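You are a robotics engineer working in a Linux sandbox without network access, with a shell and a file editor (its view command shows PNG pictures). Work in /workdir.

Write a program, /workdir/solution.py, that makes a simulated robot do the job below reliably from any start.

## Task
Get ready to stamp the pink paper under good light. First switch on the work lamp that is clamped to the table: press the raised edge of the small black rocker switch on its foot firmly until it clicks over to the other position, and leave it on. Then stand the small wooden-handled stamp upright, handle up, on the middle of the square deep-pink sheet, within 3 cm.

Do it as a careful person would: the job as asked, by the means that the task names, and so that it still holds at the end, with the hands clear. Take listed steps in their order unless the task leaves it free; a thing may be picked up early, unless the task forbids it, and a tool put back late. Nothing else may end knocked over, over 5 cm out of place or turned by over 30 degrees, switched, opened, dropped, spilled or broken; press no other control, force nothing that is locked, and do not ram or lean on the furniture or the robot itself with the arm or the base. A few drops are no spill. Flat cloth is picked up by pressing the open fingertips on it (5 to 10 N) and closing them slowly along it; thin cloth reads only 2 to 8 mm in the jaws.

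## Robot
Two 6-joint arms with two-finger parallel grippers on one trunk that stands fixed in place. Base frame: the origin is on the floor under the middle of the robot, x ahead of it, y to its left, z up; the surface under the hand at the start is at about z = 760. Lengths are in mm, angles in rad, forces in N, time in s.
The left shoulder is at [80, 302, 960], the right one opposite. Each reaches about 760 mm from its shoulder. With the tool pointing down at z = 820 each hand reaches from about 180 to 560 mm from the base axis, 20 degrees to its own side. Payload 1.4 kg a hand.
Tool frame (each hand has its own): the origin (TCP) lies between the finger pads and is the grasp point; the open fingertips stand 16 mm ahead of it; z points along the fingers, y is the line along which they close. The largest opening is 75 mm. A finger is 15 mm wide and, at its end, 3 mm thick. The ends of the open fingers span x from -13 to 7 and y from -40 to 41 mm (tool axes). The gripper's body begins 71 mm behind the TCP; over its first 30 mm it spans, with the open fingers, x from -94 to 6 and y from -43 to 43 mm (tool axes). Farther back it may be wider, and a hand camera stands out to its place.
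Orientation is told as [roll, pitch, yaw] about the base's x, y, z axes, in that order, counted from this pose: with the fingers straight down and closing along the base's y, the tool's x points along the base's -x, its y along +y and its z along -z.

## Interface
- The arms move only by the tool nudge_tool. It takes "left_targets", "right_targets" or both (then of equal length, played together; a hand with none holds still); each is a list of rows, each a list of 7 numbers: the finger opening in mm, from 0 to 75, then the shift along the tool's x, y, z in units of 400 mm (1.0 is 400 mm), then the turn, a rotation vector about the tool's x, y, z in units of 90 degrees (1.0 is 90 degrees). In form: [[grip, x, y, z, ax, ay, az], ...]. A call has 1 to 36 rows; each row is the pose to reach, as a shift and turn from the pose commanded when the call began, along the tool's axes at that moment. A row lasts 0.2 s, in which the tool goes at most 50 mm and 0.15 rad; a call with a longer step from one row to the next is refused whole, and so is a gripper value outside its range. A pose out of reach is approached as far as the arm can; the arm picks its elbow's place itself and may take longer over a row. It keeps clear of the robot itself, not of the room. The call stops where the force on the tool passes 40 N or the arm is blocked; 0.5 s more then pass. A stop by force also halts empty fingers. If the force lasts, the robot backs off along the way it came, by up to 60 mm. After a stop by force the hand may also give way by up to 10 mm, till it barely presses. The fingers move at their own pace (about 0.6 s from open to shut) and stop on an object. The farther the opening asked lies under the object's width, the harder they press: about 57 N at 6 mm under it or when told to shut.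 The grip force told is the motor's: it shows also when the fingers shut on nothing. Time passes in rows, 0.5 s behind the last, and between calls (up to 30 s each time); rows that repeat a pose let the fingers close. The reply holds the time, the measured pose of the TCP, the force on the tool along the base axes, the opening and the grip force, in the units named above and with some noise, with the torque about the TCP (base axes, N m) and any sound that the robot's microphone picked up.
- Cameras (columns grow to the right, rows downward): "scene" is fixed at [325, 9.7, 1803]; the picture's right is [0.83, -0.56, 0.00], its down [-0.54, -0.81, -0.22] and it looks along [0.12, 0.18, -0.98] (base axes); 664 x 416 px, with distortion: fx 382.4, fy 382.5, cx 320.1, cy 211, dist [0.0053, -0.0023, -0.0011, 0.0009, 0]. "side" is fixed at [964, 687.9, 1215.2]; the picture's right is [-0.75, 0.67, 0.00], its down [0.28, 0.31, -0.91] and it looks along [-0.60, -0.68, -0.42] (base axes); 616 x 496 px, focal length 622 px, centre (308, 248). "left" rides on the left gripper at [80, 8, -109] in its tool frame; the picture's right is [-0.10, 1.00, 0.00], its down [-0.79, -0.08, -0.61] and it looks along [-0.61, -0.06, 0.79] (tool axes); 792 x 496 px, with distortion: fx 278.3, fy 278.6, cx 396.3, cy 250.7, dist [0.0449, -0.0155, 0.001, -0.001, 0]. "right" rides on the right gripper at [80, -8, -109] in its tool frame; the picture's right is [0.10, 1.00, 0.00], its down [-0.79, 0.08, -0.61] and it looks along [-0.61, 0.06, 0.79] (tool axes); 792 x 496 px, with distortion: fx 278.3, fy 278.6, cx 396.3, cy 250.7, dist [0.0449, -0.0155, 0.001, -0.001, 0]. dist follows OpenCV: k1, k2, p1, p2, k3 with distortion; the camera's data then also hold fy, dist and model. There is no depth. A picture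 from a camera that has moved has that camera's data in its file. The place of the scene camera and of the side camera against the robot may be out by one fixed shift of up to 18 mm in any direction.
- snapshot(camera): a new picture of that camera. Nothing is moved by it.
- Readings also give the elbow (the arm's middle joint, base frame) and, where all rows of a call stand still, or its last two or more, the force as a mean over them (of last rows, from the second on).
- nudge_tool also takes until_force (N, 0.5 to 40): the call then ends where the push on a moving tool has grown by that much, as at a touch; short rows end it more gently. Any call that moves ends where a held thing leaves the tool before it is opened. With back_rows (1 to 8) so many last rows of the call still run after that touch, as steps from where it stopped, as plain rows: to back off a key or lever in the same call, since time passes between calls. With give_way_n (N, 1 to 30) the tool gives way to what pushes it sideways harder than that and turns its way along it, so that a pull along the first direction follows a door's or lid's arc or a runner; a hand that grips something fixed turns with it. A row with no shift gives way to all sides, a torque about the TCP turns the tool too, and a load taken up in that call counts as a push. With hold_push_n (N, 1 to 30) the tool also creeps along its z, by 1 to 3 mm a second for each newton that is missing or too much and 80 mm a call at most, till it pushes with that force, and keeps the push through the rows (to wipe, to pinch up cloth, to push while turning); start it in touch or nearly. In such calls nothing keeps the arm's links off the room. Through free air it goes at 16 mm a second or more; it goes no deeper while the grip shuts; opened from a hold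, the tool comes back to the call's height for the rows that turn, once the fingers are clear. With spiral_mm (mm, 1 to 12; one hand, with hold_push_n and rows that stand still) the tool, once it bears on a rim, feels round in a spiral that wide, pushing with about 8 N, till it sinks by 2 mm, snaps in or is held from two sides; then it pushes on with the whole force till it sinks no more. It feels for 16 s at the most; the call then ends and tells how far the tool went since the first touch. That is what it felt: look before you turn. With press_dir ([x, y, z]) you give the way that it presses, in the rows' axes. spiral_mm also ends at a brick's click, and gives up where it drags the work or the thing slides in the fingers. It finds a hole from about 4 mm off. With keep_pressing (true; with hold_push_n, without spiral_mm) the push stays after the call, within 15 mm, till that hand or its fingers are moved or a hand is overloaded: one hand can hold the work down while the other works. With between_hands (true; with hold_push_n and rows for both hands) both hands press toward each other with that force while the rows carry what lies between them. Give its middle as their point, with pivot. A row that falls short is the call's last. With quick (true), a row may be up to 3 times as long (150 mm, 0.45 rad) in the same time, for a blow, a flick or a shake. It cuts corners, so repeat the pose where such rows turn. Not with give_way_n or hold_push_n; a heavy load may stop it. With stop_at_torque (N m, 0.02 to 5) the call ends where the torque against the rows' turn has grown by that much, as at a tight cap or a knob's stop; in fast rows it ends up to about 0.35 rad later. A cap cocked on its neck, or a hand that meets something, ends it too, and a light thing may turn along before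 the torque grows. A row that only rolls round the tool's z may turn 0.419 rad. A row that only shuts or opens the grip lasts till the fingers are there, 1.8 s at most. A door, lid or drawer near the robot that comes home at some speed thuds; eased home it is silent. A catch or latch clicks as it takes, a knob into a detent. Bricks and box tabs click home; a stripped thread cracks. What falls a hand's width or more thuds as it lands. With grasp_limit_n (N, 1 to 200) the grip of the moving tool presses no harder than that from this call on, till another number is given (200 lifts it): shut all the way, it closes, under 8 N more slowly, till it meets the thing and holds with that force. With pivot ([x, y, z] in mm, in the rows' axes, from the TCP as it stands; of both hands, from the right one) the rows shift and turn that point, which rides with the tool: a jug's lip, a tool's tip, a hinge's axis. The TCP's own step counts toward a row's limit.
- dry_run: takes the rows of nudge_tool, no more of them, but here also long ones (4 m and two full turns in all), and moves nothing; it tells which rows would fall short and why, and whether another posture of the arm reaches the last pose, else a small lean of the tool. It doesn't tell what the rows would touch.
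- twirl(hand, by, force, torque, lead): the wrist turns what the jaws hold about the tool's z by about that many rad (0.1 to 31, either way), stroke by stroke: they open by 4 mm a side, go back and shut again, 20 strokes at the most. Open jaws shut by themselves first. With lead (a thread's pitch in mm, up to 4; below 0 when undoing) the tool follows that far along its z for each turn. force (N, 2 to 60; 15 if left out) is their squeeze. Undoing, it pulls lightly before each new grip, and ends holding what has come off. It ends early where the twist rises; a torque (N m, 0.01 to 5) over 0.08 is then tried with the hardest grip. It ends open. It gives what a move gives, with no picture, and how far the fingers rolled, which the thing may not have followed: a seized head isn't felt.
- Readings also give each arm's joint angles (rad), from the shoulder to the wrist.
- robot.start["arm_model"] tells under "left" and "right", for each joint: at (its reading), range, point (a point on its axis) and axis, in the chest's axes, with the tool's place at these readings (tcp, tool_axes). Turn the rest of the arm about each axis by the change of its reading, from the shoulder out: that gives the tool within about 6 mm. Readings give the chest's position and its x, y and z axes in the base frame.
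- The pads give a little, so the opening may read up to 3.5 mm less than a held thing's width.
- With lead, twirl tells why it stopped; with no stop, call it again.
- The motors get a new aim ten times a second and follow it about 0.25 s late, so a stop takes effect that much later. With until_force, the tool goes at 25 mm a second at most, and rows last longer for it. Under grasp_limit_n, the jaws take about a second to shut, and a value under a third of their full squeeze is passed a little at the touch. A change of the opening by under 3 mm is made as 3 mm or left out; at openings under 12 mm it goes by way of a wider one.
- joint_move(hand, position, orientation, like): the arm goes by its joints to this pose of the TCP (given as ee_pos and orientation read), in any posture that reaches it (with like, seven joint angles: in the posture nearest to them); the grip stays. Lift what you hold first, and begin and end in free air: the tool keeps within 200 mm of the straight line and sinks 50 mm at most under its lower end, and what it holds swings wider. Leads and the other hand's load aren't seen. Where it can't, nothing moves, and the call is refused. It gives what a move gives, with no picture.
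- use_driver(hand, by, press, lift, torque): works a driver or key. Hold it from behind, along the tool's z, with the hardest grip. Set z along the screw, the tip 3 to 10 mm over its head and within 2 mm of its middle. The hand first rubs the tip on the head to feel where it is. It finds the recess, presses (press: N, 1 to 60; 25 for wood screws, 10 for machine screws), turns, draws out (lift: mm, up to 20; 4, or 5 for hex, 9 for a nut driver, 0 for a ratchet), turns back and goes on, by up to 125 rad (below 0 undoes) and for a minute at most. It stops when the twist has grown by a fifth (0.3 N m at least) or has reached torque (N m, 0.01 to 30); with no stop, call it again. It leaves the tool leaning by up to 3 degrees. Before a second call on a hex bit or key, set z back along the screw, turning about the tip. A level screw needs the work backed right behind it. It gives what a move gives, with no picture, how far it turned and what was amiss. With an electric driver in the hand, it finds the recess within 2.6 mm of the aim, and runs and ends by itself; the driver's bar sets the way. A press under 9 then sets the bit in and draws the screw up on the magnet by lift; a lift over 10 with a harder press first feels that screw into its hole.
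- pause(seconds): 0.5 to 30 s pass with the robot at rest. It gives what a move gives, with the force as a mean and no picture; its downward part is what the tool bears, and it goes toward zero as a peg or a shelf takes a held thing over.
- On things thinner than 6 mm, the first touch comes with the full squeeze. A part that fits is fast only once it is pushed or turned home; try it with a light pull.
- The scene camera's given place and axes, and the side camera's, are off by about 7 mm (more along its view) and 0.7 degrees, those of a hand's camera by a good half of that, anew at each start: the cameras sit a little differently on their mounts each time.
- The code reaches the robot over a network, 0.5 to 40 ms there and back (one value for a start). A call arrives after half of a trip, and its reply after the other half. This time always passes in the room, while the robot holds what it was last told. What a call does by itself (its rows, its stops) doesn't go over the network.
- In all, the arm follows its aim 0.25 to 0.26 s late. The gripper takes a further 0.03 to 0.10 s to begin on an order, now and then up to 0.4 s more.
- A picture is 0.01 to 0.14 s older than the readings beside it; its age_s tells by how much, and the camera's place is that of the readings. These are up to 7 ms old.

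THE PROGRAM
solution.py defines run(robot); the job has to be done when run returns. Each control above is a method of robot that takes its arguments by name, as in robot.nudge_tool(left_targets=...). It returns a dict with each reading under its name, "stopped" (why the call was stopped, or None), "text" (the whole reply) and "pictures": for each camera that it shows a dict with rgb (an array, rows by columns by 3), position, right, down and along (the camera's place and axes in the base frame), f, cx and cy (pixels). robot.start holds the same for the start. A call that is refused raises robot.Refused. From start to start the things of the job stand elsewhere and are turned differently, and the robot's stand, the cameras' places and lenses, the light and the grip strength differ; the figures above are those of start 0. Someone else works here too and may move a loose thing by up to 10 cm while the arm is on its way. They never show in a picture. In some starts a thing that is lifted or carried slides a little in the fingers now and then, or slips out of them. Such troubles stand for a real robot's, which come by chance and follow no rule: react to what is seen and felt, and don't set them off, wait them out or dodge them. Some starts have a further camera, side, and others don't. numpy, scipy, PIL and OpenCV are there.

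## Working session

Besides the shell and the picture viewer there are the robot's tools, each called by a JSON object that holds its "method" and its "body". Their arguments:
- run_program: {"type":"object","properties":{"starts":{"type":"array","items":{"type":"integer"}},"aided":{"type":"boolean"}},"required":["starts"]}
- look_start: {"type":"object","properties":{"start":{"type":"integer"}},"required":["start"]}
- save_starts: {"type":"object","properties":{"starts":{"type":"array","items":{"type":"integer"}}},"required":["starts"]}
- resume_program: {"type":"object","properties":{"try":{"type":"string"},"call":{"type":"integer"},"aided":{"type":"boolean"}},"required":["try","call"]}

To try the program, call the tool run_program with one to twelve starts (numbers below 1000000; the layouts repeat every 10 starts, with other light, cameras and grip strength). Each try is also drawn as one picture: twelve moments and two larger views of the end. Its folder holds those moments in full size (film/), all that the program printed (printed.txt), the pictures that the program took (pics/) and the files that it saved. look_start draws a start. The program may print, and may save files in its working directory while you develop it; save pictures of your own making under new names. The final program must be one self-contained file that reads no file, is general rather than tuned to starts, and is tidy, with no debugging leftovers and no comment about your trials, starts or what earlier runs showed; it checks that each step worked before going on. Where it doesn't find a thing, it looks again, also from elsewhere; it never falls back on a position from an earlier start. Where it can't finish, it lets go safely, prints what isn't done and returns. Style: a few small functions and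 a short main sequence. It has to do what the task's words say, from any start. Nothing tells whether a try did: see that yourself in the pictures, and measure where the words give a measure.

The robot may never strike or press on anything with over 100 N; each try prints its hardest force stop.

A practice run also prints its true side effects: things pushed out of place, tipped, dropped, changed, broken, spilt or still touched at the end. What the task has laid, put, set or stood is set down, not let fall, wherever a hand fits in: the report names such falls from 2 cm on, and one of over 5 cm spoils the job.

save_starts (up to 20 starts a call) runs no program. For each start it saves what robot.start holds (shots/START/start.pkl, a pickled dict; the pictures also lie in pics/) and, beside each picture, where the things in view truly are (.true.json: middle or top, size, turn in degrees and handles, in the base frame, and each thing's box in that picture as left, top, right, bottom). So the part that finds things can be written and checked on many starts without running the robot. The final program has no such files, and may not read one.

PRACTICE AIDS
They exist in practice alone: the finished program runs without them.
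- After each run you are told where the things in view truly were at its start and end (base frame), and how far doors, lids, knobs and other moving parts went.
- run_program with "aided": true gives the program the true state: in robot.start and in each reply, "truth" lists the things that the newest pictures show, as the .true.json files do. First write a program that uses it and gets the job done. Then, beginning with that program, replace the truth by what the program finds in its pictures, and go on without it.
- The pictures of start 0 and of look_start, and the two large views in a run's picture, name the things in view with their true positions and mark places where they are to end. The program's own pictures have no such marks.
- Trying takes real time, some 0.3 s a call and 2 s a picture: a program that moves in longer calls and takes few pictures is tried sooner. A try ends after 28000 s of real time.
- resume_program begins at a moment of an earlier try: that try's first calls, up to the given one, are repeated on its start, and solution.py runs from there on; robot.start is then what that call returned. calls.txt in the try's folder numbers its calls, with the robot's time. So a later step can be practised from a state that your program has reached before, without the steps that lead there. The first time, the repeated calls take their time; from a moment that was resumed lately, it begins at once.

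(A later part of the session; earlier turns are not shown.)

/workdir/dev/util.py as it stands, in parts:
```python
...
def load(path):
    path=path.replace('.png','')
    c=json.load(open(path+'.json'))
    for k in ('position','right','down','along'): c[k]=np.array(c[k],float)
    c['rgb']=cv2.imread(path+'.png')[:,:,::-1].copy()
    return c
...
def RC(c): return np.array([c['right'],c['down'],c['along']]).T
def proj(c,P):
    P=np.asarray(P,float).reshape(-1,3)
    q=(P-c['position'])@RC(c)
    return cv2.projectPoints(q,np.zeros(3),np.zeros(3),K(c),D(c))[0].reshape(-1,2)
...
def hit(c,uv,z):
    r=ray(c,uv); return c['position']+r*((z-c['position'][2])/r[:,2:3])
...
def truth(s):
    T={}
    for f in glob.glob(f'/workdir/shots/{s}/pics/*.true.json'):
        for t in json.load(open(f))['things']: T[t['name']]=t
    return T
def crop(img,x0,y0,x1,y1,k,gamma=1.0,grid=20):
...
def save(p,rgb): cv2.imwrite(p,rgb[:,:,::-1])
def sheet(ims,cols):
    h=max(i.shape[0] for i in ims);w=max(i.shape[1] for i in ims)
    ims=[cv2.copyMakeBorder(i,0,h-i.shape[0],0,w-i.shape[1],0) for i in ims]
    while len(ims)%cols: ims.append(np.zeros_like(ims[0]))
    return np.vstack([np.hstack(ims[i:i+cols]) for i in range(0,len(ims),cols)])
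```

View /workdir/runs/002_start1/film.png

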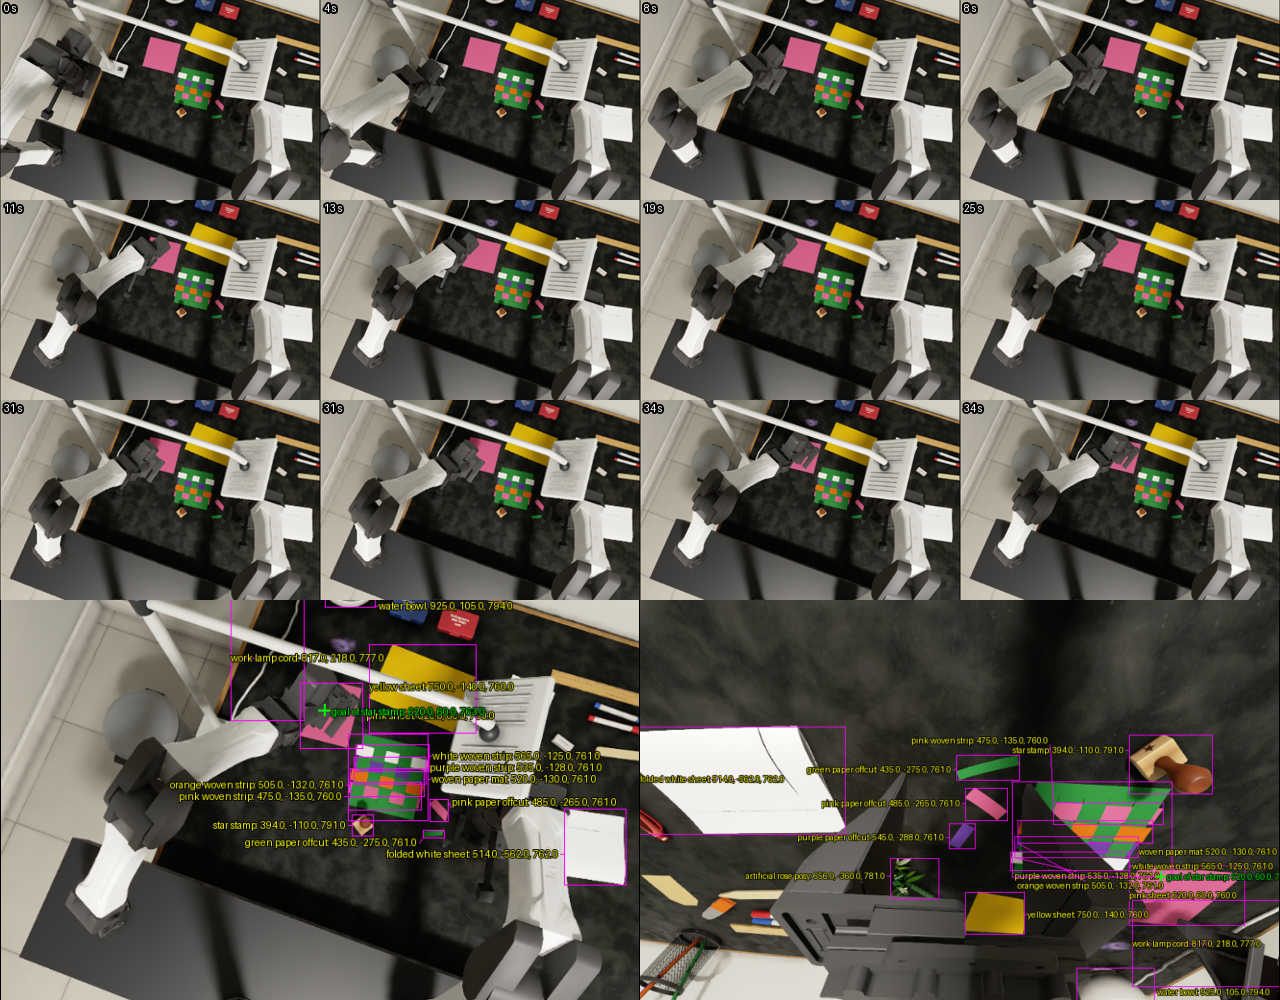

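```bash
cd /workdir/dev; python3 -c "
from util import *
T=truth(1)
ims=[]
for n in ('004','009','014','019','038','044'):
    c=load(f'../runs/002_start1/pics/{n}_left'); im=c['rgb'].copy()
    P=T['pink sheet']['corners']+T['woven paper mat']['corners']+[T['lamp switch']['handles'][0],T['star stamp']['centre']]
    P=[p for p in P if (np.array(p)-c['position'])@c['along']>0.5*np.linalg.norm(np.array(p)-c['position'])]
    for u in proj(c,P): cv2.circle(im,tuple(int(round(x)) for x in u),3,(255,0,0),1)
    ims.append(im)
save('/tmp/a.png',sheet(ims,2))
ims=[load(f'../runs/002_start1/pics/{n}_side')['rgb'] for n in ('015','020','045')]
save('/tmp/b.png',sheet(ims,3))
"
```

```text
(no output)
```

View /tmp/a.png

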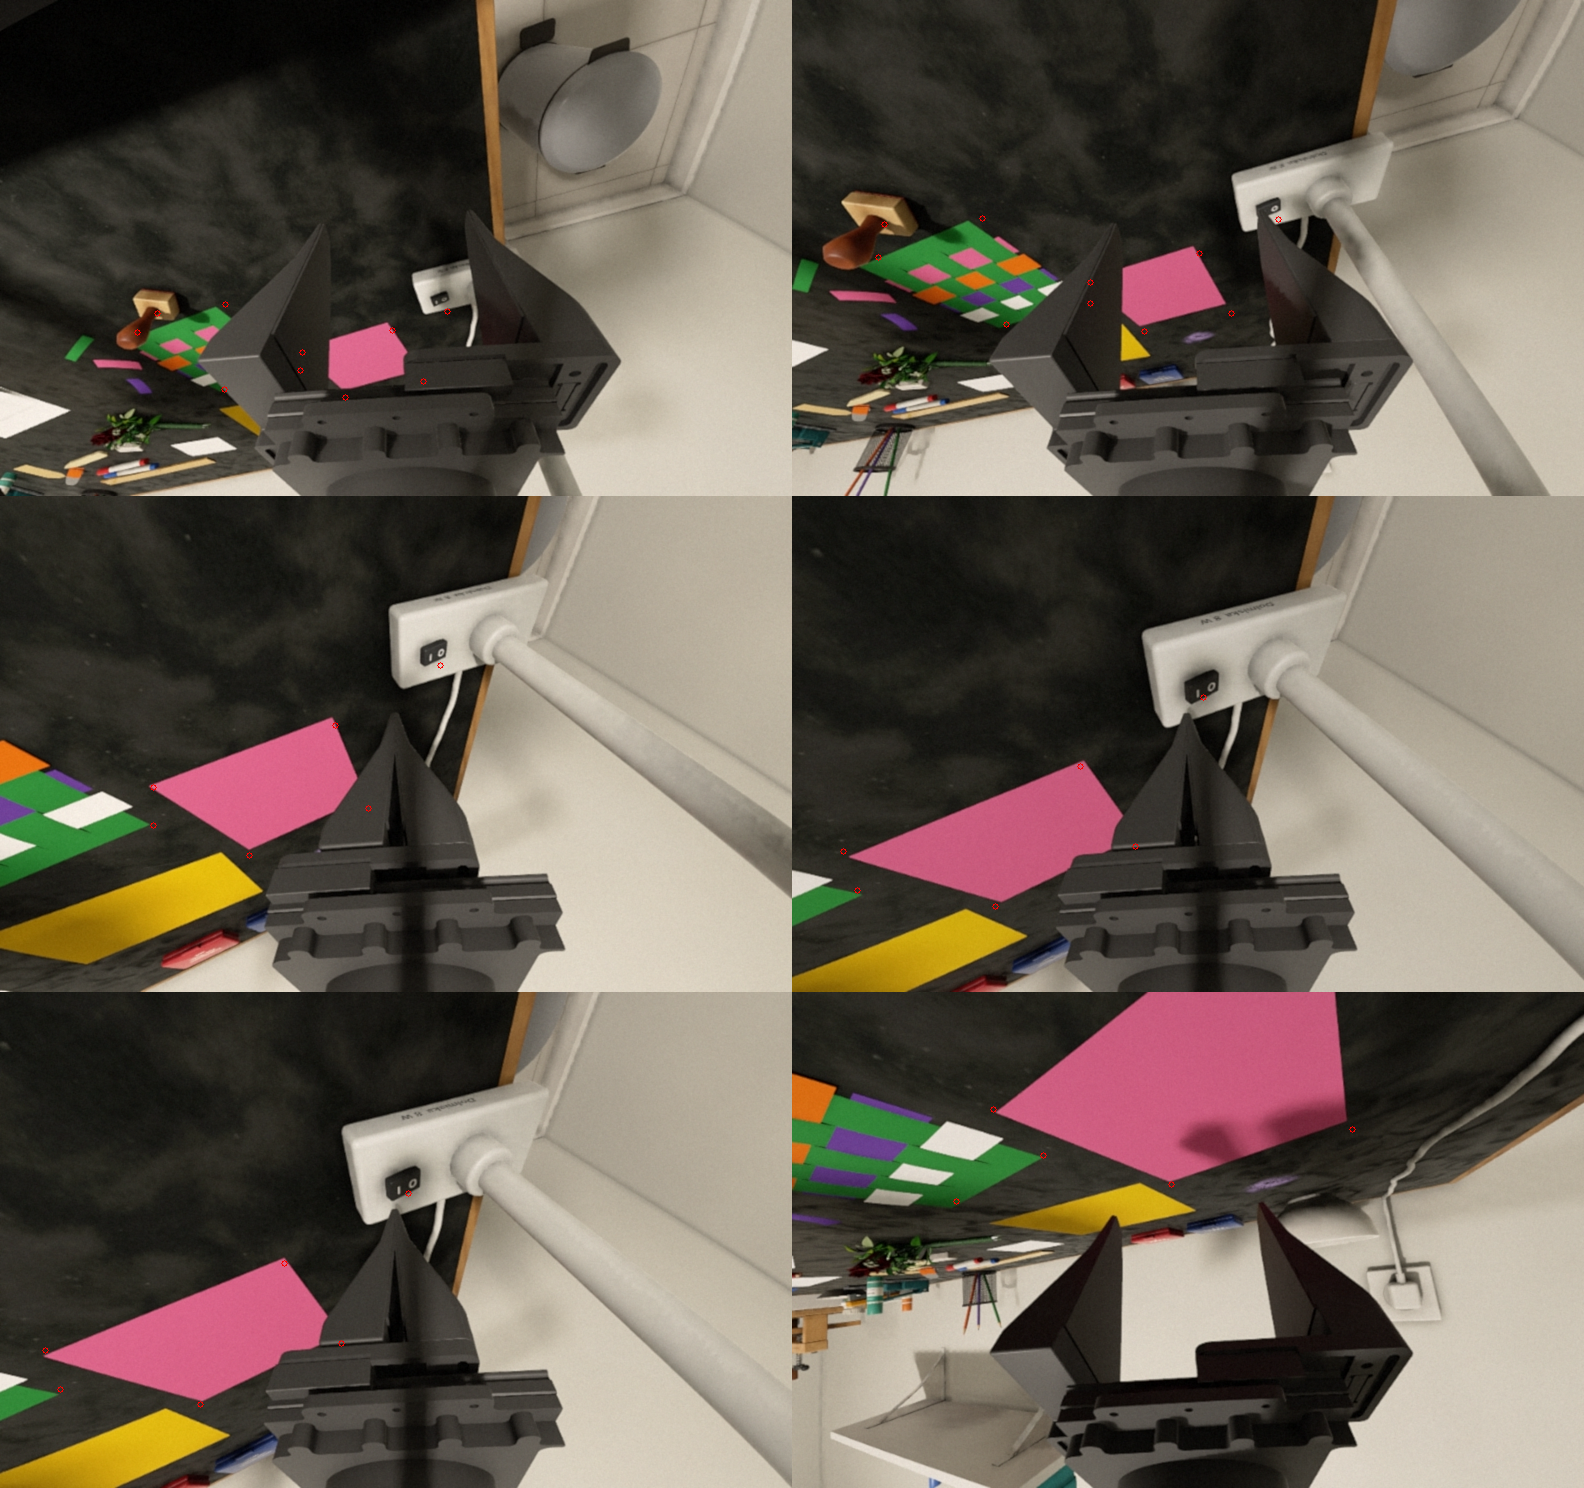

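View /tmp/b.png

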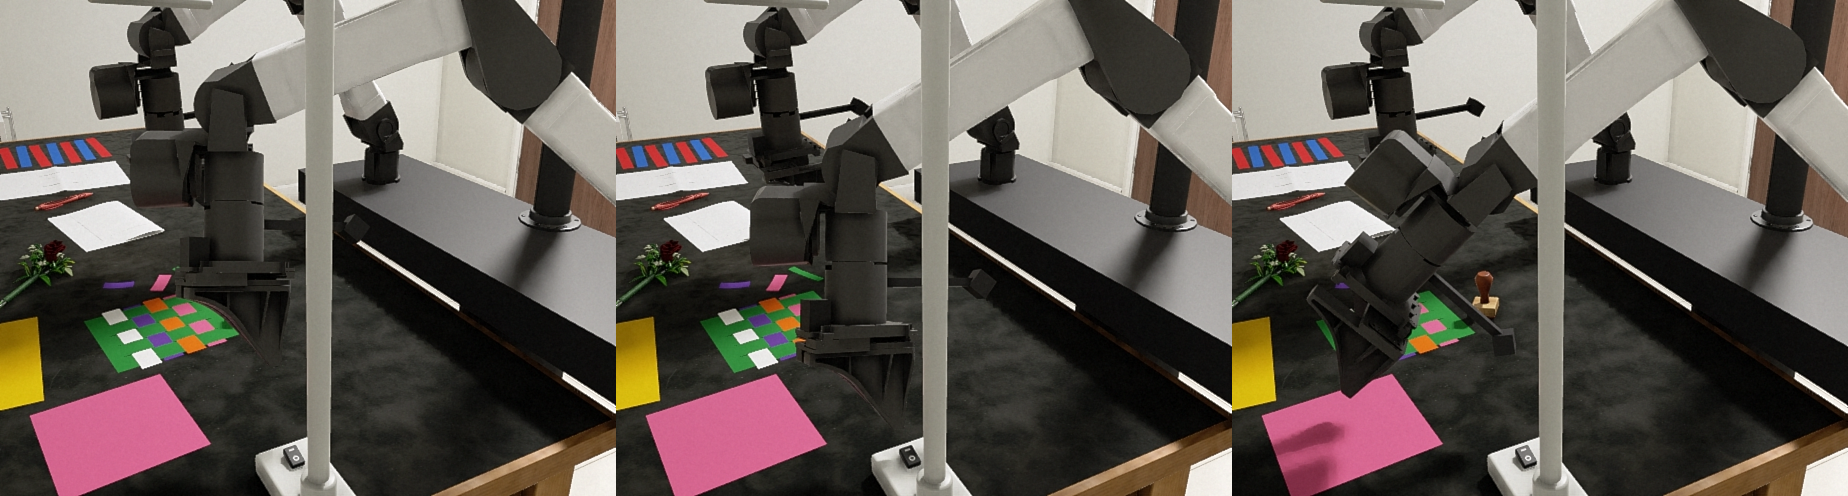

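```bash
cd /workdir/dev; cat > track.py <<'E'
"""Development only: true pose of a camera from the known papers."""
from util import *
from scipy.spatial.transform import Rotation as Rot
from scipy.optimize import least_squares
from scipy.ndimage import map_coordinates
np.set_printoptions(precision=1,suppress=True,linewidth=200)
O=np.array([485,210,0.])
def sq(c,w,h,deg):
    a=np.radians(deg);u=np.array([np.cos(a),np.sin(a),0]);v=np.array([-u[1],u[0],0])
    return np.array([np.array(c)+sx*w/2*u+sy*h/2*v for sx,sy in((1,-1),(1,1),(-1,1),(-1,-1))])
POLY={'pink':sq([620,60,760.2],148,148,5)-O,'yellow':sq([750,-140,760.2],148,210,-4)-O,'green':sq([520,-130,760.5],170,150,6)-O}
RIM={'left':85.,'front':-335.}
def chans(rgb):
    f=rgb.astype(np.float32);R,G,B=f[...,0],f[...,1],f[...,2]
    return {'pink':np.minimum(R-G,2*(B-G)+30),'yellow':np.minimum(R,G*1.2)-B-20,'green':G-np.maximum(R,B),'wood':R-B}
def model(origin,rim=True):
    S=[]
    for k,P in POLY.items():
        P=P+origin;c=P.mean(0)
        for i in range(4):
            if k=='green' and i in(1,3): continue
            a,b=P[i],P[(i+1)%4]
            for t in np.linspace(.04,.96,24): S.append((k,a+t*(b-a),(b-a)/np.linalg.norm(b-a),((a+b)/2-c)/np.linalg.norm((a+b)/2-c)))
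    if rim:
        for x in np.linspace(-320,-50,24).tolist()+np.linspace(60,400,12).tolist(): S.append(('wood',origin+[x,RIM['left'],760],np.array([1.,0,0]),np.array([0,-1.,0])))
        for y in np.linspace(-800,50,36): S.append(('wood',origin+[RIM['front'],y,760],np.array([0,1.,0]),np.array([1.,0,0])))
    return S
def moved(c,x):
    R=Rot.from_rotvec(x[3:]).as_matrix()
    d=dict(c);d['position']=c['position']+x[:3]
    for k in('right','down','along'): d[k]=R@c[k]
    return d
def track(c,origin,rim=True,draw=None):
    ch={k:cv2.GaussianBlur(v,(0,0),.8) for k,v in chans(c['rgb']).items()}
    S=model(origin,rim);P=np.array([s[1] for s in S]);Tn=np.array([s[2] for s in S]);N=np.array([s[3] for s in S])
    x=np.zeros(6);H,W=c['rgb'].shape[:2]
    dark=c['rgb'].astype(float)
    for rad,sc in((36,6),(24,4),(14,2),(8,1),(4,.6),(3,.4)):
        d=moved(c,x);q=(P-d['position'])@RC(d)
        ok=(q[:,2]>20)&(abs(q[:,0])<1.5*q[:,2])&(abs(q[:,1])<q[:,2])
        u=proj(d,P);t=proj(d,P+Tn)-u;t/=np.linalg.norm(t,axis=1)[:,None]+1e-9;n=np.c_[t[:,1],-t[:,0]];n*=np.sign(((proj(d,P+N)-u)*n).sum(1))[:,None]
        I=[];U=[]
        s=np.arange(-rad,rad+.01,.25)
        for i in np.flatnonzero(ok):
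            L=u[i]+s[:,None]*n[i]
            if not(3<u[i,0]<W-4 and 3<u[i,1]<H-4): continue
            v=map_coordinates(ch[S[i][0]],[L[:,1],L[:,0]],order=1,mode='nearest')
            g=v[:-8]-v[8:];j=g.argmax()
            thr={'pink':30,'yellow':45,'green':14,'wood':25}[S[i][0]]
            if g[j]<thr or j==0 or j==len(g)-1: continue
            lo=max(0,j-6);w=np.clip(g[lo:j+7]-g[j]*.5,0,None);sj=(s[lo+4:lo+4+len(w)]*w).sum()/w.sum()
            I.append(i);U.append(u[i]+sj*n[i])
        if len(I)<12: return None
        I=np.array(I);U=np.array(U)
        def res(x): return np.r_[((proj(moved(c,x),P[I])-U)*n[I]).sum(1),x[:3]/15*sc,x[3:]/.1*sc]
        r=least_squares(res,x,loss='cauchy',f_scale=sc,x_scale=[1,1,1,.003,.003,.003]);x=r.x
    e=res(x)[:-6];good=abs(e)<1
    J=r.jac;cov=np.linalg.inv(J.T@J)*.3**2
    if draw is not None:
        for p,g in zip(U,good): cv2.circle(draw,tuple(int(round(a)) for a in p),2,(0,255,0) if g else (255,0,0),-1)
        for p in proj(moved(c,x),P[ok]): 
            if abs(p).max()<2000: cv2.circle(draw,tuple(int(round(a)) for a in p),1,(0,255,255),-1)
    return moved(c,x),x,good.sum(),np.sqrt(np.diag(cov))
def origin(s):
    T=truth(s%10); p=T['lamp switch']['pivot']; return np.array([p[0],p[1],0.])
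if __name__=='__main__':
    ims=[]
    for n in ('000','004','009','014','019','044'):
        c=load(f'../runs/002_start1/pics/{n}_left'); im=c['rgb'].copy()
        r=track(c,O,False,im)
        d,x,g,sd=r
        print(n,x[:3],np.degrees(x[3:]),g,sd[:3],np.degrees(sd[3:]))
        if n=='000': print(hit(d,[(400,10),(409,200)],760)-O)
        if n=='009': print(hit(d,[(1379-792,5),(1353-792,130)],760)-O)
        ims.append(im)
    save('/tmp/a.png',sheet(ims,2))
    c=load('../shots/3/pics/000_left'); d=track(c,origin(3),False)[0]; print(hit(d,[(426,562-496),(100,585-496),(426,760-496),(437,547-496)],760)-origin(3))
    c=load('../shots/0/pics/000_scene'); d=track(c,origin(0),False)[0]; print(hit(d,[(229,177),(468,31)],760)-origin(0))
E
python3 track.py
```

```text
000 [-4.3 -7.3 -6.8] [ 3.2 -2.4 -0.5] 120 [1.2 0.9 2. ] [0.1 0.2 0.1]
[[-267.3   74.   760. ]
 [ -59.1   67.4  760. ]]
004 [ 2.  -1.9  1.2] [ 3.  -2.3 -1.2] 102 [1.  0.7 1.6] [0.  0.1 0.1]
009 [-0.6 -2.8  2.3] [ 2.8 -2.  -0.5] 133 [0.4 0.5 0.9] [0.1 0.1 0.1]
[[-113.4   80.7  760. ]
 [ -33.7   78.4  760. ]]
014 [-1.5 -5.6 -4.7] [ 2.7 -2.7 -1. ] 189 [0.2 0.2 0.3] [0. 0. 0.]
019 [-1.9 -7.4 -3.9] [ 2.7 -2.4 -1.1] 136 [0.2 0.3 0.3] [0.1 0.  0. ]
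044 [-6.6 -7.3 -0.3] [ 2.1 -2.1  1.5] 192 [0.1 0.1 0.1] [0. 0. 0.]
[[-419.6   39.4  760. ]
 [-396.6 -299.9  760. ]
 [-110.9   67.4  760. ]
 [-432.9   50.1  760. ]]
[[-327.5   72.7  760. ]
 [ 524.3   58.5  760. ]]
```

```bash
cd /workdir/dev; cat > rim.py <<'E'
from track import *
def rimpos(d,org,which):
    w=cv2.GaussianBlur(chans(d['rgb'])['wood'],(0,0),.8);out=[]
    for a in (np.linspace(-300,450,30) if which=='left' else np.linspace(-600,40,30)):
        s=np.arange(40,110,.5) if which=='left' else np.arange(-300,-400,-.5)
        P=np.c_[np.full_like(s,a),s,np.full_like(s,760)] if which=='left' else np.c_[s,np.full_like(s,a),np.full_like(s,760)]
        P=P+org
        q=(P-d['position'])@RC(d)
        if (q[:,2]<20).any(): continue
        u=proj(d,P);H,W=w.shape
        if (u.min()<0) or u[:,0].max()>W or u[:,1].max()>H: continue
        v=map_coordinates(w,[u[:,1],u[:,0]],order=1);g=v[8:]-v[:-8];j=g.argmax()
        if g[j]>20: out.append((round(a),s[j+4]))
    return out
for n in ('014','019','044'):
    c=load(f'../runs/002_start1/pics/{n}_left'); d=track(c,O,False)[0]; print(n,rimpos(d,O,'left'))
for s in (1,2,7,8,11,13,14,18):
    c=load(f'../shots/{s}/pics/000_scene'); r=track(c,origin(s),False); d=r[0]
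    print(s,r[1][:3],np.degrees(r[1][3:]),r[2],np.median([b for a,b in rimpos(d,origin(s),'left')]),np.median([b for a,b in rimpos(d,origin(s),'front')]))
E
python3 rim.py 2>&1 | sed 's/np.float64//g'
```

```text
numpy/_core/fromnumeric.py:3860: RuntimeWarning: Mean of empty slice.
  return _methods._mean(a, axis=axis, dtype=dtype,
numpy/_core/_methods.py:144: RuntimeWarning: invalid value encountered in scalar divide
  ret = ret.dtype.type(ret / rcount)
014 [(-67, (75.0)), (-41, (75.0)), (62, (74.0)), (88, (74.0)), (114, (73.5)), (140, (74.0)), (166, (73.5)), (191, (73.5)), (217, (73.0)), (243, (73.5)), (269, (72.5)), (295, (72.5))]
019 [(-41, (74.5)), (62, (73.5)), (88, (73.5)), (114, (73.5)), (140, (73.5)), (166, (72.5)), (191, (73.0)), (217, (72.5)), (243, (79.0))]
044 [(347, (74.0)), (372, (74.0)), (398, (74.5)), (424, (74.0)), (450, (74.0))]
1 [ 9.  26.4  3.2] [-1.4  0.4  0.4] 220 76.0 nan
2 [-4.9 22.9 -0.2] [-1.5 -1.5 -1.6] 158 69.75 nan
7 [-14.   11.2  11.3] [-0.3 -0.9 -0.1] 218 75.75 -340.0
8 [ 3.6 10.9 -6.6] [-0.6 -0.   0.4] 228 76.25 nan
11 [-17.2  -3.2  13.8] [-0.2 -0.3  0.3] 229 76.25 nan
13 [ 5.6 21.9 11.3] [-1.4  0.5  0.4] 78 73.0 -344.75
14 [ -4.4  86.  -39. ] [-5.9  0.2 -0.8] 120 68.5 -336.5
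18 [ 3.4 -2.2 -8. ] [-0.1 -0.6 -0.4] 97 75.0 nan
```

```bash
cd /workdir/dev; sed -i "s/RIM={'left':85.,'front':-335.}/RIM={'left':75.,'front':-340.}/" track.py; cat > stat.py.tmp <<'E'
E
rm stat.py.tmp; cat > errs.py <<'E'
from track import *
ims=[]
for s in range(20):
    st=pickle.load(open(f'../shots/{s}/start.pkl','rb'))
    for h in ('left','right'):
        c=load(f'../shots/{s}/pics/000_{h}'); im=c['rgb'].copy(); r=track(c,origin(s),True,im)
        if r is None: print(s,h,None); continue
        d,x,g,sd=r
        tcp=np.array(st[h+'_ee_pos']); t2=d['position']+Rot.from_rotvec(x[3:]).apply(tcp-c['position'])
        print(s,h,'cam',x[:3],'rot',np.degrees(x[3:]),'tcp',t2-tcp,'n',g,'sd',sd[:3])
        ims.append(cv2.resize(im,None,fx=.5,fy=.5,interpolation=cv2.INTER_AREA))
save('/tmp/a.png',sheet(ims[:20],4))
E
python3 errs.py
```

```text
0 left cam [10.3 -3.2 -2.6] rot [-2.2 -0.1  4.3] tcp [11.3 -1.3 -2.1] n 149 sd [0.4 0.8 1. ]
0 right cam [ -0.7   9.  -15.3] rot [ 2.8 -3.5 -3.1] tcp [ 6.3  9.8 -9.9] n 125 sd [1.5 1.6 1.9]
1 left cam [-2.4 -6.1 -1.7] rot [ 3.3 -2.  -0.7] tcp [ 1.3 -0.7  0.9] n 148 sd [0.6 0.4 1.2]
1 right cam [ 7.2 -1.4 -0.5] rot [-2.6  2.8  2.3] tcp [ 1.6 -3.3 -4.6] n 131 sd [0.3 0.4 0.5]
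2 left cam [ 9.5  2.2 -2.7] rot [-0.5  0.9 -5.2] tcp [ 6.7 -5.9 -3.8] n 98 sd [0.7 0.8 1.6]
2 right cam [ 2.   7.4 -4. ] rot [-1.  -0.4 -1.8] tcp [ 3.   3.  -3.5] n 150 sd [0.3 0.5 0.6]
3 left cam [-0.8 -0.8  7.6] rot [0.2 1.5 1.7] tcp [-3.4  2.   5.5] n 152 sd [0.6 0.5 0.6]
3 right cam [ 6.9  1.6 -3.2] rot [-1.2  2.1 -2.5] tcp [ 3.1 -4.1 -6.1] n 160 sd [0.2 0.6 0.4]
4 left cam [-8.2  1.8 -9. ] rot [ 0.4 -4.2 -0.6] tcp [-0.3  1.6 -2.9] n 202 sd [0.6 0.8 0.9]
4 right cam [-9.1  7.9  3.3] rot [ 0.3 -3.3  2. ] tcp [-3.3 11.1  8. ] n 140 sd [0.4 0.8 0.5]
5 left cam [14.8 -0.3  2.7] rot [-0.4  3.5 -3. ] tcp [ 7.4 -5.2 -1.8] n 108 sd [0.5 0.4 1.3]
5 right cam [ -4.9  14.2 -10.4] rot [ 0.8 -1.6 -4.9] tcp [-1.5  8.8 -8. ] n 153 sd [0.5 1.  0.9]
6 left cam [ 3.  -8.2  8.4] rot [ 0.7 -2.6 -3.2] tcp [  7.3 -11.6  12. ] n 124 sd [0.7 1.1 2.1]
6 right cam [ 0.8  0.3 -4. ] rot [ 1.6  1.  -2.7] tcp [-0.7 -0.4 -5.1] n 175 sd [0.2 0.5 0.3]
7 left cam [ 9.1 -3.  -3.4] rot [-1.2  1.7 -3.5] tcp [  5.3 -10.1  -5.5] n 191 sd [0.8 0.8 1.8]
7 right cam [  8.2   2.5 -10.2] rot [-3.2 -1.3 -0.4] tcp [10.6 -4.2 -8.7] n 193 sd [0.3 0.5 0.3]
8 left cam [7.1 4.2 4.7] rot [ 0.5  2.1 -3.1] tcp [2.5 0.9 1.8] n 101 sd [1.  1.5 1.6]
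8 right cam [ 0.2 16.   8.8] rot [-3.1  2.1 -4.8] tcp [-3.7  3.4  5.7] n 152 sd [0.3 0.6 0.7]
9 left cam [-10.9   4.7  -7.9] rot [-1.  -4.  -2.2] tcp [-3.6 -0.2 -2. ] n 117 sd [0.5 0.7 1.4]
9 right cam [-2.2 -2.1 -5.9] rot [ 0.8 -1.9  0.8] tcp [ 1.3  0.6 -3. ] n 158 sd [0.3 0.5 0.6]
10 left cam [ 9.6 -3.  -7.7] rot [-2.3  0.2  4.1] tcp [ 9.9 -1.8 -7.5] n 149 sd [0.4 0.9 1.1]
10 right cam [ -4.8  12.8 -11.1] rot [ 3.5 -4.2 -3.1] tcp [ 3.4 14.9 -4.6] n 156 sd [1.1 1.6 1.4]
11 left cam [ 0.9 -9.6 -8.5] rot [ 3.2 -2.  -0.9] tcp [ 4.8 -4.6 -5.9] n 139 sd [0.6 0.6 1.4]
11 right cam [ 38.  -43.3 189.1] rot [-2.6 14.3  4.7] tcp [  7.8 -43.2 172.3] n 144 sd [2.2 3.2 2.9]
12 left cam [2.1 9.5 1.7] rot [-0.2  1.5 -4.7] tcp [-1.8  2.7 -0.3] n 118 sd [0.6 0.8 1.3]
12 right cam [ 5.4 11.  -3.7] rot [-0.4 -0.6 -2.1] tcp [ 6.9  7.2 -3. ] n 147 sd [0.3 0.4 0.4]
13 left cam [10.4  0.3  2.8] rot [0.9 2.5 1.1] tcp [ 5.7  3.5 -0.6] n 135 sd [0.5 1.2 1.4]
13 right cam [ 2.9  4.4 -1.5] rot [-0.9  2.1 -2.2] tcp [-0.9 -0.4 -4.5] n 182 sd [0.3 0.9 0.6]
14 left cam [ 0.6 -7.9 -3. ] rot [-2.5 -1.6 -0.8] tcp [  3.6 -13.8  -0.3] n 127 sd [0.6 1.  1.8]
14 right cam [ -4.1   1.8 -12.9] rot [ 0.1 -4.1  1.8] tcp [ 3.3  4.5 -7. ] n 195 sd [0.2 0.6 0.3]
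15 left cam [11.   3.   8.2] rot [-0.1  3.5 -3. ] tcp [ 3.6 -1.3  3.5] n 129 sd [0.7 0.4 1.4]
15 right cam [-6.1 11.8 -1.4] rot [ 0.9 -1.2 -4.4] tcp [-3.5  7.4  0.4] n 166 sd [0.3 0.6 0.6]
16 left cam [-1.3  1.7 -2.1] rot [ 2.5 -1.7 -2.9] tcp [1.6 2.4 0. ] n 203 sd [0.6 0.8 0.9]
16 right cam [-1.5  1.1  0.2] rot [ 2.   0.5 -2.6] tcp [-2.1  1.3 -0.1] n 152 sd [0.2 0.7 0.4]
17 left cam [11.8 -3.6 -7.4] rot [-1.5  1.2 -3.6] tcp [  8.7 -11.4  -8.8] n 169 sd [0.8 0.8 1.8]
17 right cam [ 4.1  6.1 -7.6] rot [-2.7 -1.  -0.2] tcp [ 6.1  0.6 -6.4] n 195 sd [0.2 0.5 0.3]
18 left cam [0.8 4.6 2.5] rot [ 0.4  2.3 -3.4] tcp [-4.2  0.9 -0.7] n 113 sd [0.5 0.8 1.5]
18 right cam [ 3.7 16.2  0.3] rot [-4.4 -1.1 -4.6] tcp [6.1 1.4 1.6] n 177 sd [0.3 1.1 0.7]
19 left cam [ 2.6  0.9 -6.1] rot [-0.2 -3.3 -2.2] tcp [ 8.6 -2.6 -1.4] n 112 sd [0.6 0.6 1.4]
19 right cam [-121.7    2.    -0.3] rot [-0.1 -6.6  0.4] tcp [-109.8    2.4    9.8] n 121 sd [0.9 1.7 1.2]
```

```bash
cd /workdir/dev; cat > cube.py <<'E'
from track import *
ims=[]
for s,h in ((2,'left'),(4,'right'),(5,'right')):
    st=pickle.load(open(f'../shots/{s}/start.pkl','rb'))
    c=load(f'../shots/{s}/pics/000_{h}'); d,x,g,sd=track(c,origin(s))
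    sd_=load(f'../shots/{s}/pics/000_side'); r=track(sd_,origin(s)); e=r[0]; print(r[1][:3],np.degrees(r[1][3:]),r[2],r[3][:3])
    R=Rot.from_rotvec(x[3:]).as_matrix()@Rot.from_euler('xyz',st[h+'_orientation']).as_matrix()@np.diag([-1,1,-1.])
    tcp=d['position']+Rot.from_rotvec(x[3:]).apply(np.array(st[h+'_ee_pos'])-c['position'])
    k=2
    im=crop(sd_['rgb'],0,0,320,320,k,.6,0)
    def dot(P,col):
        for u in proj(e,P): cv2.circle(im,tuple(int((a+.5)*k) for a in u),2,col,-1)
    dot(d['position'],(255,0,0))
    dot([d['position']+RC(d)@[a,b,cc] for a in(-10,10) for b in(-10,10) for cc in(-22,-2)],(0,255,0))
    dot([tcp+R@p for p in [(0,0,0),(6,38,16),(6,-38,16),(-5,38,16),(-5,-38,16),(6,70,-58),(6,-70,-58),(-97,45,-58),(-97,-45,-58),(6,46,-75),(6,-46,-75),(-94,46,-75),(-94,-46,-75),(-44,0,-166),(-140,0,-166)]],(255,255,0))
    ims.append(im)
save('/tmp/a.png',sheet(ims,3))
E
python3 cube.py
cat > kin.py <<'E'
import numpy as np
from scipy.spatial.transform import Rotation as Rot
DOWN=np.diag([-1.,1,-1]); UP=np.array([0,0,1.])
SIDE={'left':1,'right':-1}
def unit(v): return v/np.linalg.norm(v,axis=-1,keepdims=True)
def dot(a,b): return (a*b).sum(-1)
def ori(yaw,tilt,roll=0): return Rot.from_euler('xyz',np.stack(np.broadcast_arrays(roll,-np.asarray(tilt),yaw),-1),degrees=True).as_matrix()@DOWN
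def arm(hand,pos,rot,grip):
    x,z=rot[...,0],rot[...,2]
    wrist=pos-44*x-166*z
    base=np.array([60,300*SIDE[hand],960.])
    out=unit((wrist-base)*[1,1,0]); across=np.cross(UP,out)
    link=unit(z-dot(z,across)[:,None]*across); axis=np.cross(link,across)
    shoulder=base+20*out; knuckle=wrist-74*link
    span=np.linalg.norm(knuckle-shoulder,axis=1); way=unit(knuckle-shoulder)
    along=np.minimum((span**2+264**2-252**2)/(2*span),264)
    elbow=shoulder+along[:,None]*way+np.sqrt(264**2-along**2)[:,None]*np.cross(way,across)
    fore=unit(knuckle-elbow)
    bend=np.arctan2(dot(np.cross(fore,link),across),dot(fore,link))
    roll=np.arccos(np.clip(dot(-x,axis),-1,1)); side=np.arcsin(dot(z,across))
    slack=np.min([516-span,span-95,200*(1.536-abs(bend-.24)),200*(2.06-roll),200*(1.3-abs(side))],0)
    w=grip/2
    G=np.array([(-14,s*(w+6),-18,16) for s in(1,-1)]+[(-10,s*(w+16),-52,18) for s in(1,-1)]+[(-85,s*(w+4),-58,12) for s in(1,-1)]+[(a,s*34,-80,16) for a in(-6,-82) for s in(1,-1)]+[(-44,0,b,31) for b in(-110,-140,-170,-200)]+[(87,8*SIDE[hand],-118,16),(40,4*SIDE[hand],-118,8)])
    P=[pos[:,None]+np.einsum('nij,mj->nmi',rot,G[:,:3]),(wrist+45*axis)[:,None],(wrist+70*axis)[:,None]]
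    r=list(G[:,3])+[38,38]
    for t in np.linspace(0,1,7): P.append((knuckle+t*(elbow-knuckle))[:,None]); r.append(42)
    for t in (.2,.4,.6): P.append((elbow+t*(shoulder-elbow))[:,None]); r.append(42)
    return np.concatenate(P,1),np.array(r),slack,dict(elbow=elbow,bend=bend,roll=roll,side=side,span=span)
def seg(P,a,b):
    a=np.array(a,float);b=np.array(b,float);t=np.clip(dot(P-a,b-a)/dot(b-a,b-a),0,1)
    return np.linalg.norm(P-a-t[...,None]*(b-a),axis=-1)
def gaps(P,r,sw):
    Q=P-[sw[0],sw[1],0]
    lamp=np.min([seg(Q,(0,50,760),(0,50,1255))-11,seg(Q,(0,50,1255),(0,-380,1255))-12,seg(Q,(-60,-403,1215),(60,-403,1215))-60],0)
    beam=np.linalg.norm(np.maximum(abs(P-[55,0,845])-[120,420,32],0),axis=-1)
    return (lamp-r),(beam-r),(P[...,2]-760-r)
if __name__=='__main__':
    np.set_printoptions(precision=1,suppress=True)
    print(arm('left',np.array([[324.5,334.8,1016.6]]),ori([-.5],[0.2]),75)[3])
    for sw in ((635,360),(485,210),(585,110),(585,10),(535,160),(485,260)):
        Y,T,L=[a.ravel() for a in np.meshgrid(np.arange(-40,41,5),np.arange(-10,56,5),np.arange(-10,41,5))]
        R=ori(Y,T,L); lean=np.degrees(np.arccos(-R[:,2,2]))
        for h in SIDE:
          for grip,off in((0,0),(75,39)):
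            pos=np.array([sw[0],sw[1]-7,790])-16*R[...,2]-off*R[...,1]
            P,r,sl,_=arm(h,pos,R,grip); lamp,beam,tab=gaps(P,r,sw)
            cl=lamp.min(1); ok=(sl>30)&(tab.min(1)>12)
            sc=np.where(ok,np.minimum(cl,30)-.5*lean-.1*abs(Y),-1e3);i=sc.argmax()
            if ok[i]: print(sw,h,grip,'yaw,tilt,roll',Y[i],T[i],L[i],'lean %.0f clear %.0f (ball %d) slack %.0f'%(lean[i],cl[i],lamp[i].argmin(),sl[i]))
E
python3 kin.py
```

```text
[ 7.9 -1.6  7.9] [-0.4  0.5 -0.2] 228 [1.1 0.9 1.2]
[23.9 -3.  -3.7] [ 0.9 -0.3 -0.4] 134 [2.1 1.6 1.7]
[9.9 6.  7.4] [ 0.  -0.5 -0.4] 98 [1.2 0.7 1.1]
{'elbow': array([[ 119.8,  306.7, 1220.9]]), 'bend': array([1.7]), 'roll': array([0.1]), 'side': array([-0.]), 'span': array([414.6])}
(635, 360) left 0 yaw,tilt,roll -10 25 20 lean 32 clear 36 (ball 0) slack 33
(635, 360) left 75 yaw,tilt,roll -40 10 20 lean 22 clear 35 (ball 2) slack 32
(485, 210) left 0 yaw,tilt,roll -5 0 0 lean nan clear -2 (ball 6) slack 48
(485, 210) left 75 yaw,tilt,roll -5 0 0 lean nan clear 16 (ball 2) slack 42
(485, 210) right 0 yaw,tilt,roll 0 30 35 lean 45 clear 45 (ball 0) slack 30
(485, 210) right 75 yaw,tilt,roll -5 30 25 lean 38 clear 40 (ball 0) slack 33
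(585, 110) left 0 yaw,tilt,roll -10 30 15 lean 33 clear 30 (ball 8) slack 38
(585, 110) left 75 yaw,tilt,roll 0 35 10 lean 36 clear 32 (ball 0) slack 31
(585, 110) right 0 yaw,tilt,roll 0 40 25 lean 46 clear 40 (ball 0) slack 30
(585, 110) right 75 yaw,tilt,roll 0 40 15 lean 42 clear 35 (ball 0) slack 30
(585, 10) left 0 yaw,tilt,roll -20 40 20 lean 44 clear 30 (ball 8) slack 31
(585, 10) left 75 yaw,tilt,roll -5 45 5 lean 45 clear 29 (ball 0) slack 32
(585, 10) right 0 yaw,tilt,roll -15 25 20 lean 32 clear 32 (ball 17) slack 31
(585, 10) right 75 yaw,tilt,roll -40 5 20 lean 21 clear 38 (ball 2) slack 30
(535, 160) left 0 yaw,tilt,roll 0 20 15 lean 25 clear 30 (ball 6) slack 49
(535, 160) left 75 yaw,tilt,roll -40 5 10 lean 11 clear 29 (ball 2) slack 36
(535, 160) right 0 yaw,tilt,roll 0 35 30 lean 45 clear 42 (ball 0) slack 32
(535, 160) right 75 yaw,tilt,roll -5 30 25 lean 38 clear 40 (ball 0) slack 30
(485, 260) left 0 yaw,tilt,roll -5 0 0 lean nan clear -2 (ball 6) slack 56
(485, 260) left 75 yaw,tilt,roll -5 0 0 lean nan clear 16 (ball 2) slack 54
(485, 260) right 0 yaw,tilt,roll 0 45 40 lean 57 clear 48 (ball 0) slack 34
(485, 260) right 75 yaw,tilt,roll 0 45 30 lean 52 clear 44 (ball 0) slack 36/workdir/dev/kin.py:42: RuntimeWarning: invalid value encountered in arccos
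  R=ori(Y,T,L); lean=np.degrees(np.arccos(-R[:,2,2]))
```

View /tmp/a.png

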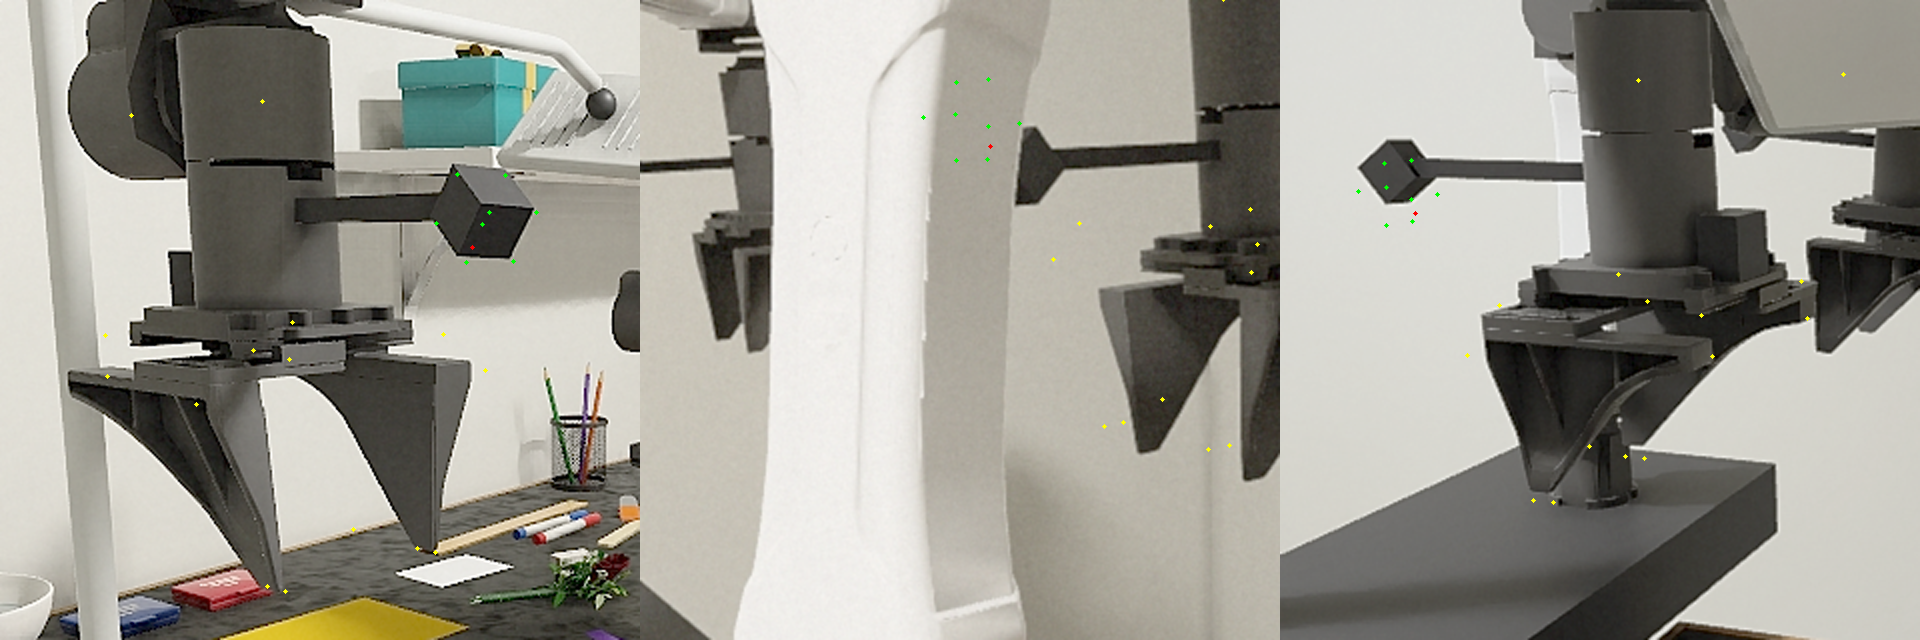

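```bash
cd /workdir/dev; cat > dims.py <<'E'
from track import *
import itertools
def box(x,y,z): return np.array(list(itertools.product(x,y,z)),float)
def ring(r,z,c=(0,0),n=24): a=np.linspace(0,2*np.pi,n,endpoint=False); return np.c_[c[0]+r*np.cos(a),c[1]+r*np.sin(a),np.full(n,z)]
def show(c,d,parts,win,k,g=.8):
    im=crop(c['rgb'],*win,k,g,10)
    for P,col in parts:
        u=((proj(d,P)-win[:2]+.5)*k).astype(np.float32); h=cv2.convexHull(u).reshape(-1,2)
        cv2.polylines(im,[np.round(h*16).astype(np.int32)],True,col,1,cv2.LINE_AA,4)
    return im
if __name__=='__main__':
  foot=box((-29,29),(-25,100),(760,780))+O
  rock=Rot.from_euler('x',-12,degrees=True).apply(box((-7.5,7.5),(-10.5,10.5),(-1,6)))+O+[0,0,783]
  pole=np.r_[ring(9,800,(0,50)),ring(9,900,(0,50))]+O
  col=np.r_[ring(15,780,(0,50)),ring(15,800,(0,50))]+O
  ims=[]
  for n,win in(('014',(370,60,570,210)),('019',(345,85,565,235)),('009',(420,110,620,260))):
    c=load(f'../runs/002_start1/pics/{n}_left'); d=track(c,O)[0]
    ims.append(show(c,d,[(foot,(255,0,0)),(rock,(0,255,0)),(pole,(0,0,255)),(col,(0,0,255))],win,4))
  c=load('../shots/1/pics/000_right'); d=track(c,O)[0]
  S=np.array([394,-110,760.])
  blk=Rot.from_euler('z',-32,degrees=True).apply(box((-17,17),(-17,17),(2,17)))+S
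  han=np.vstack([ring(r,z) for r,z in((6,26),(12.5,51),(11,57),(6,62))])+S
  ims.append(show(c,d,[(blk,(0,255,0)),(han,(0,0,255))],(630,115,780,215),6))
  save('/tmp/a.png',sheet(ims,2))
E
python3 dims.py
```

```text
(no output)
```

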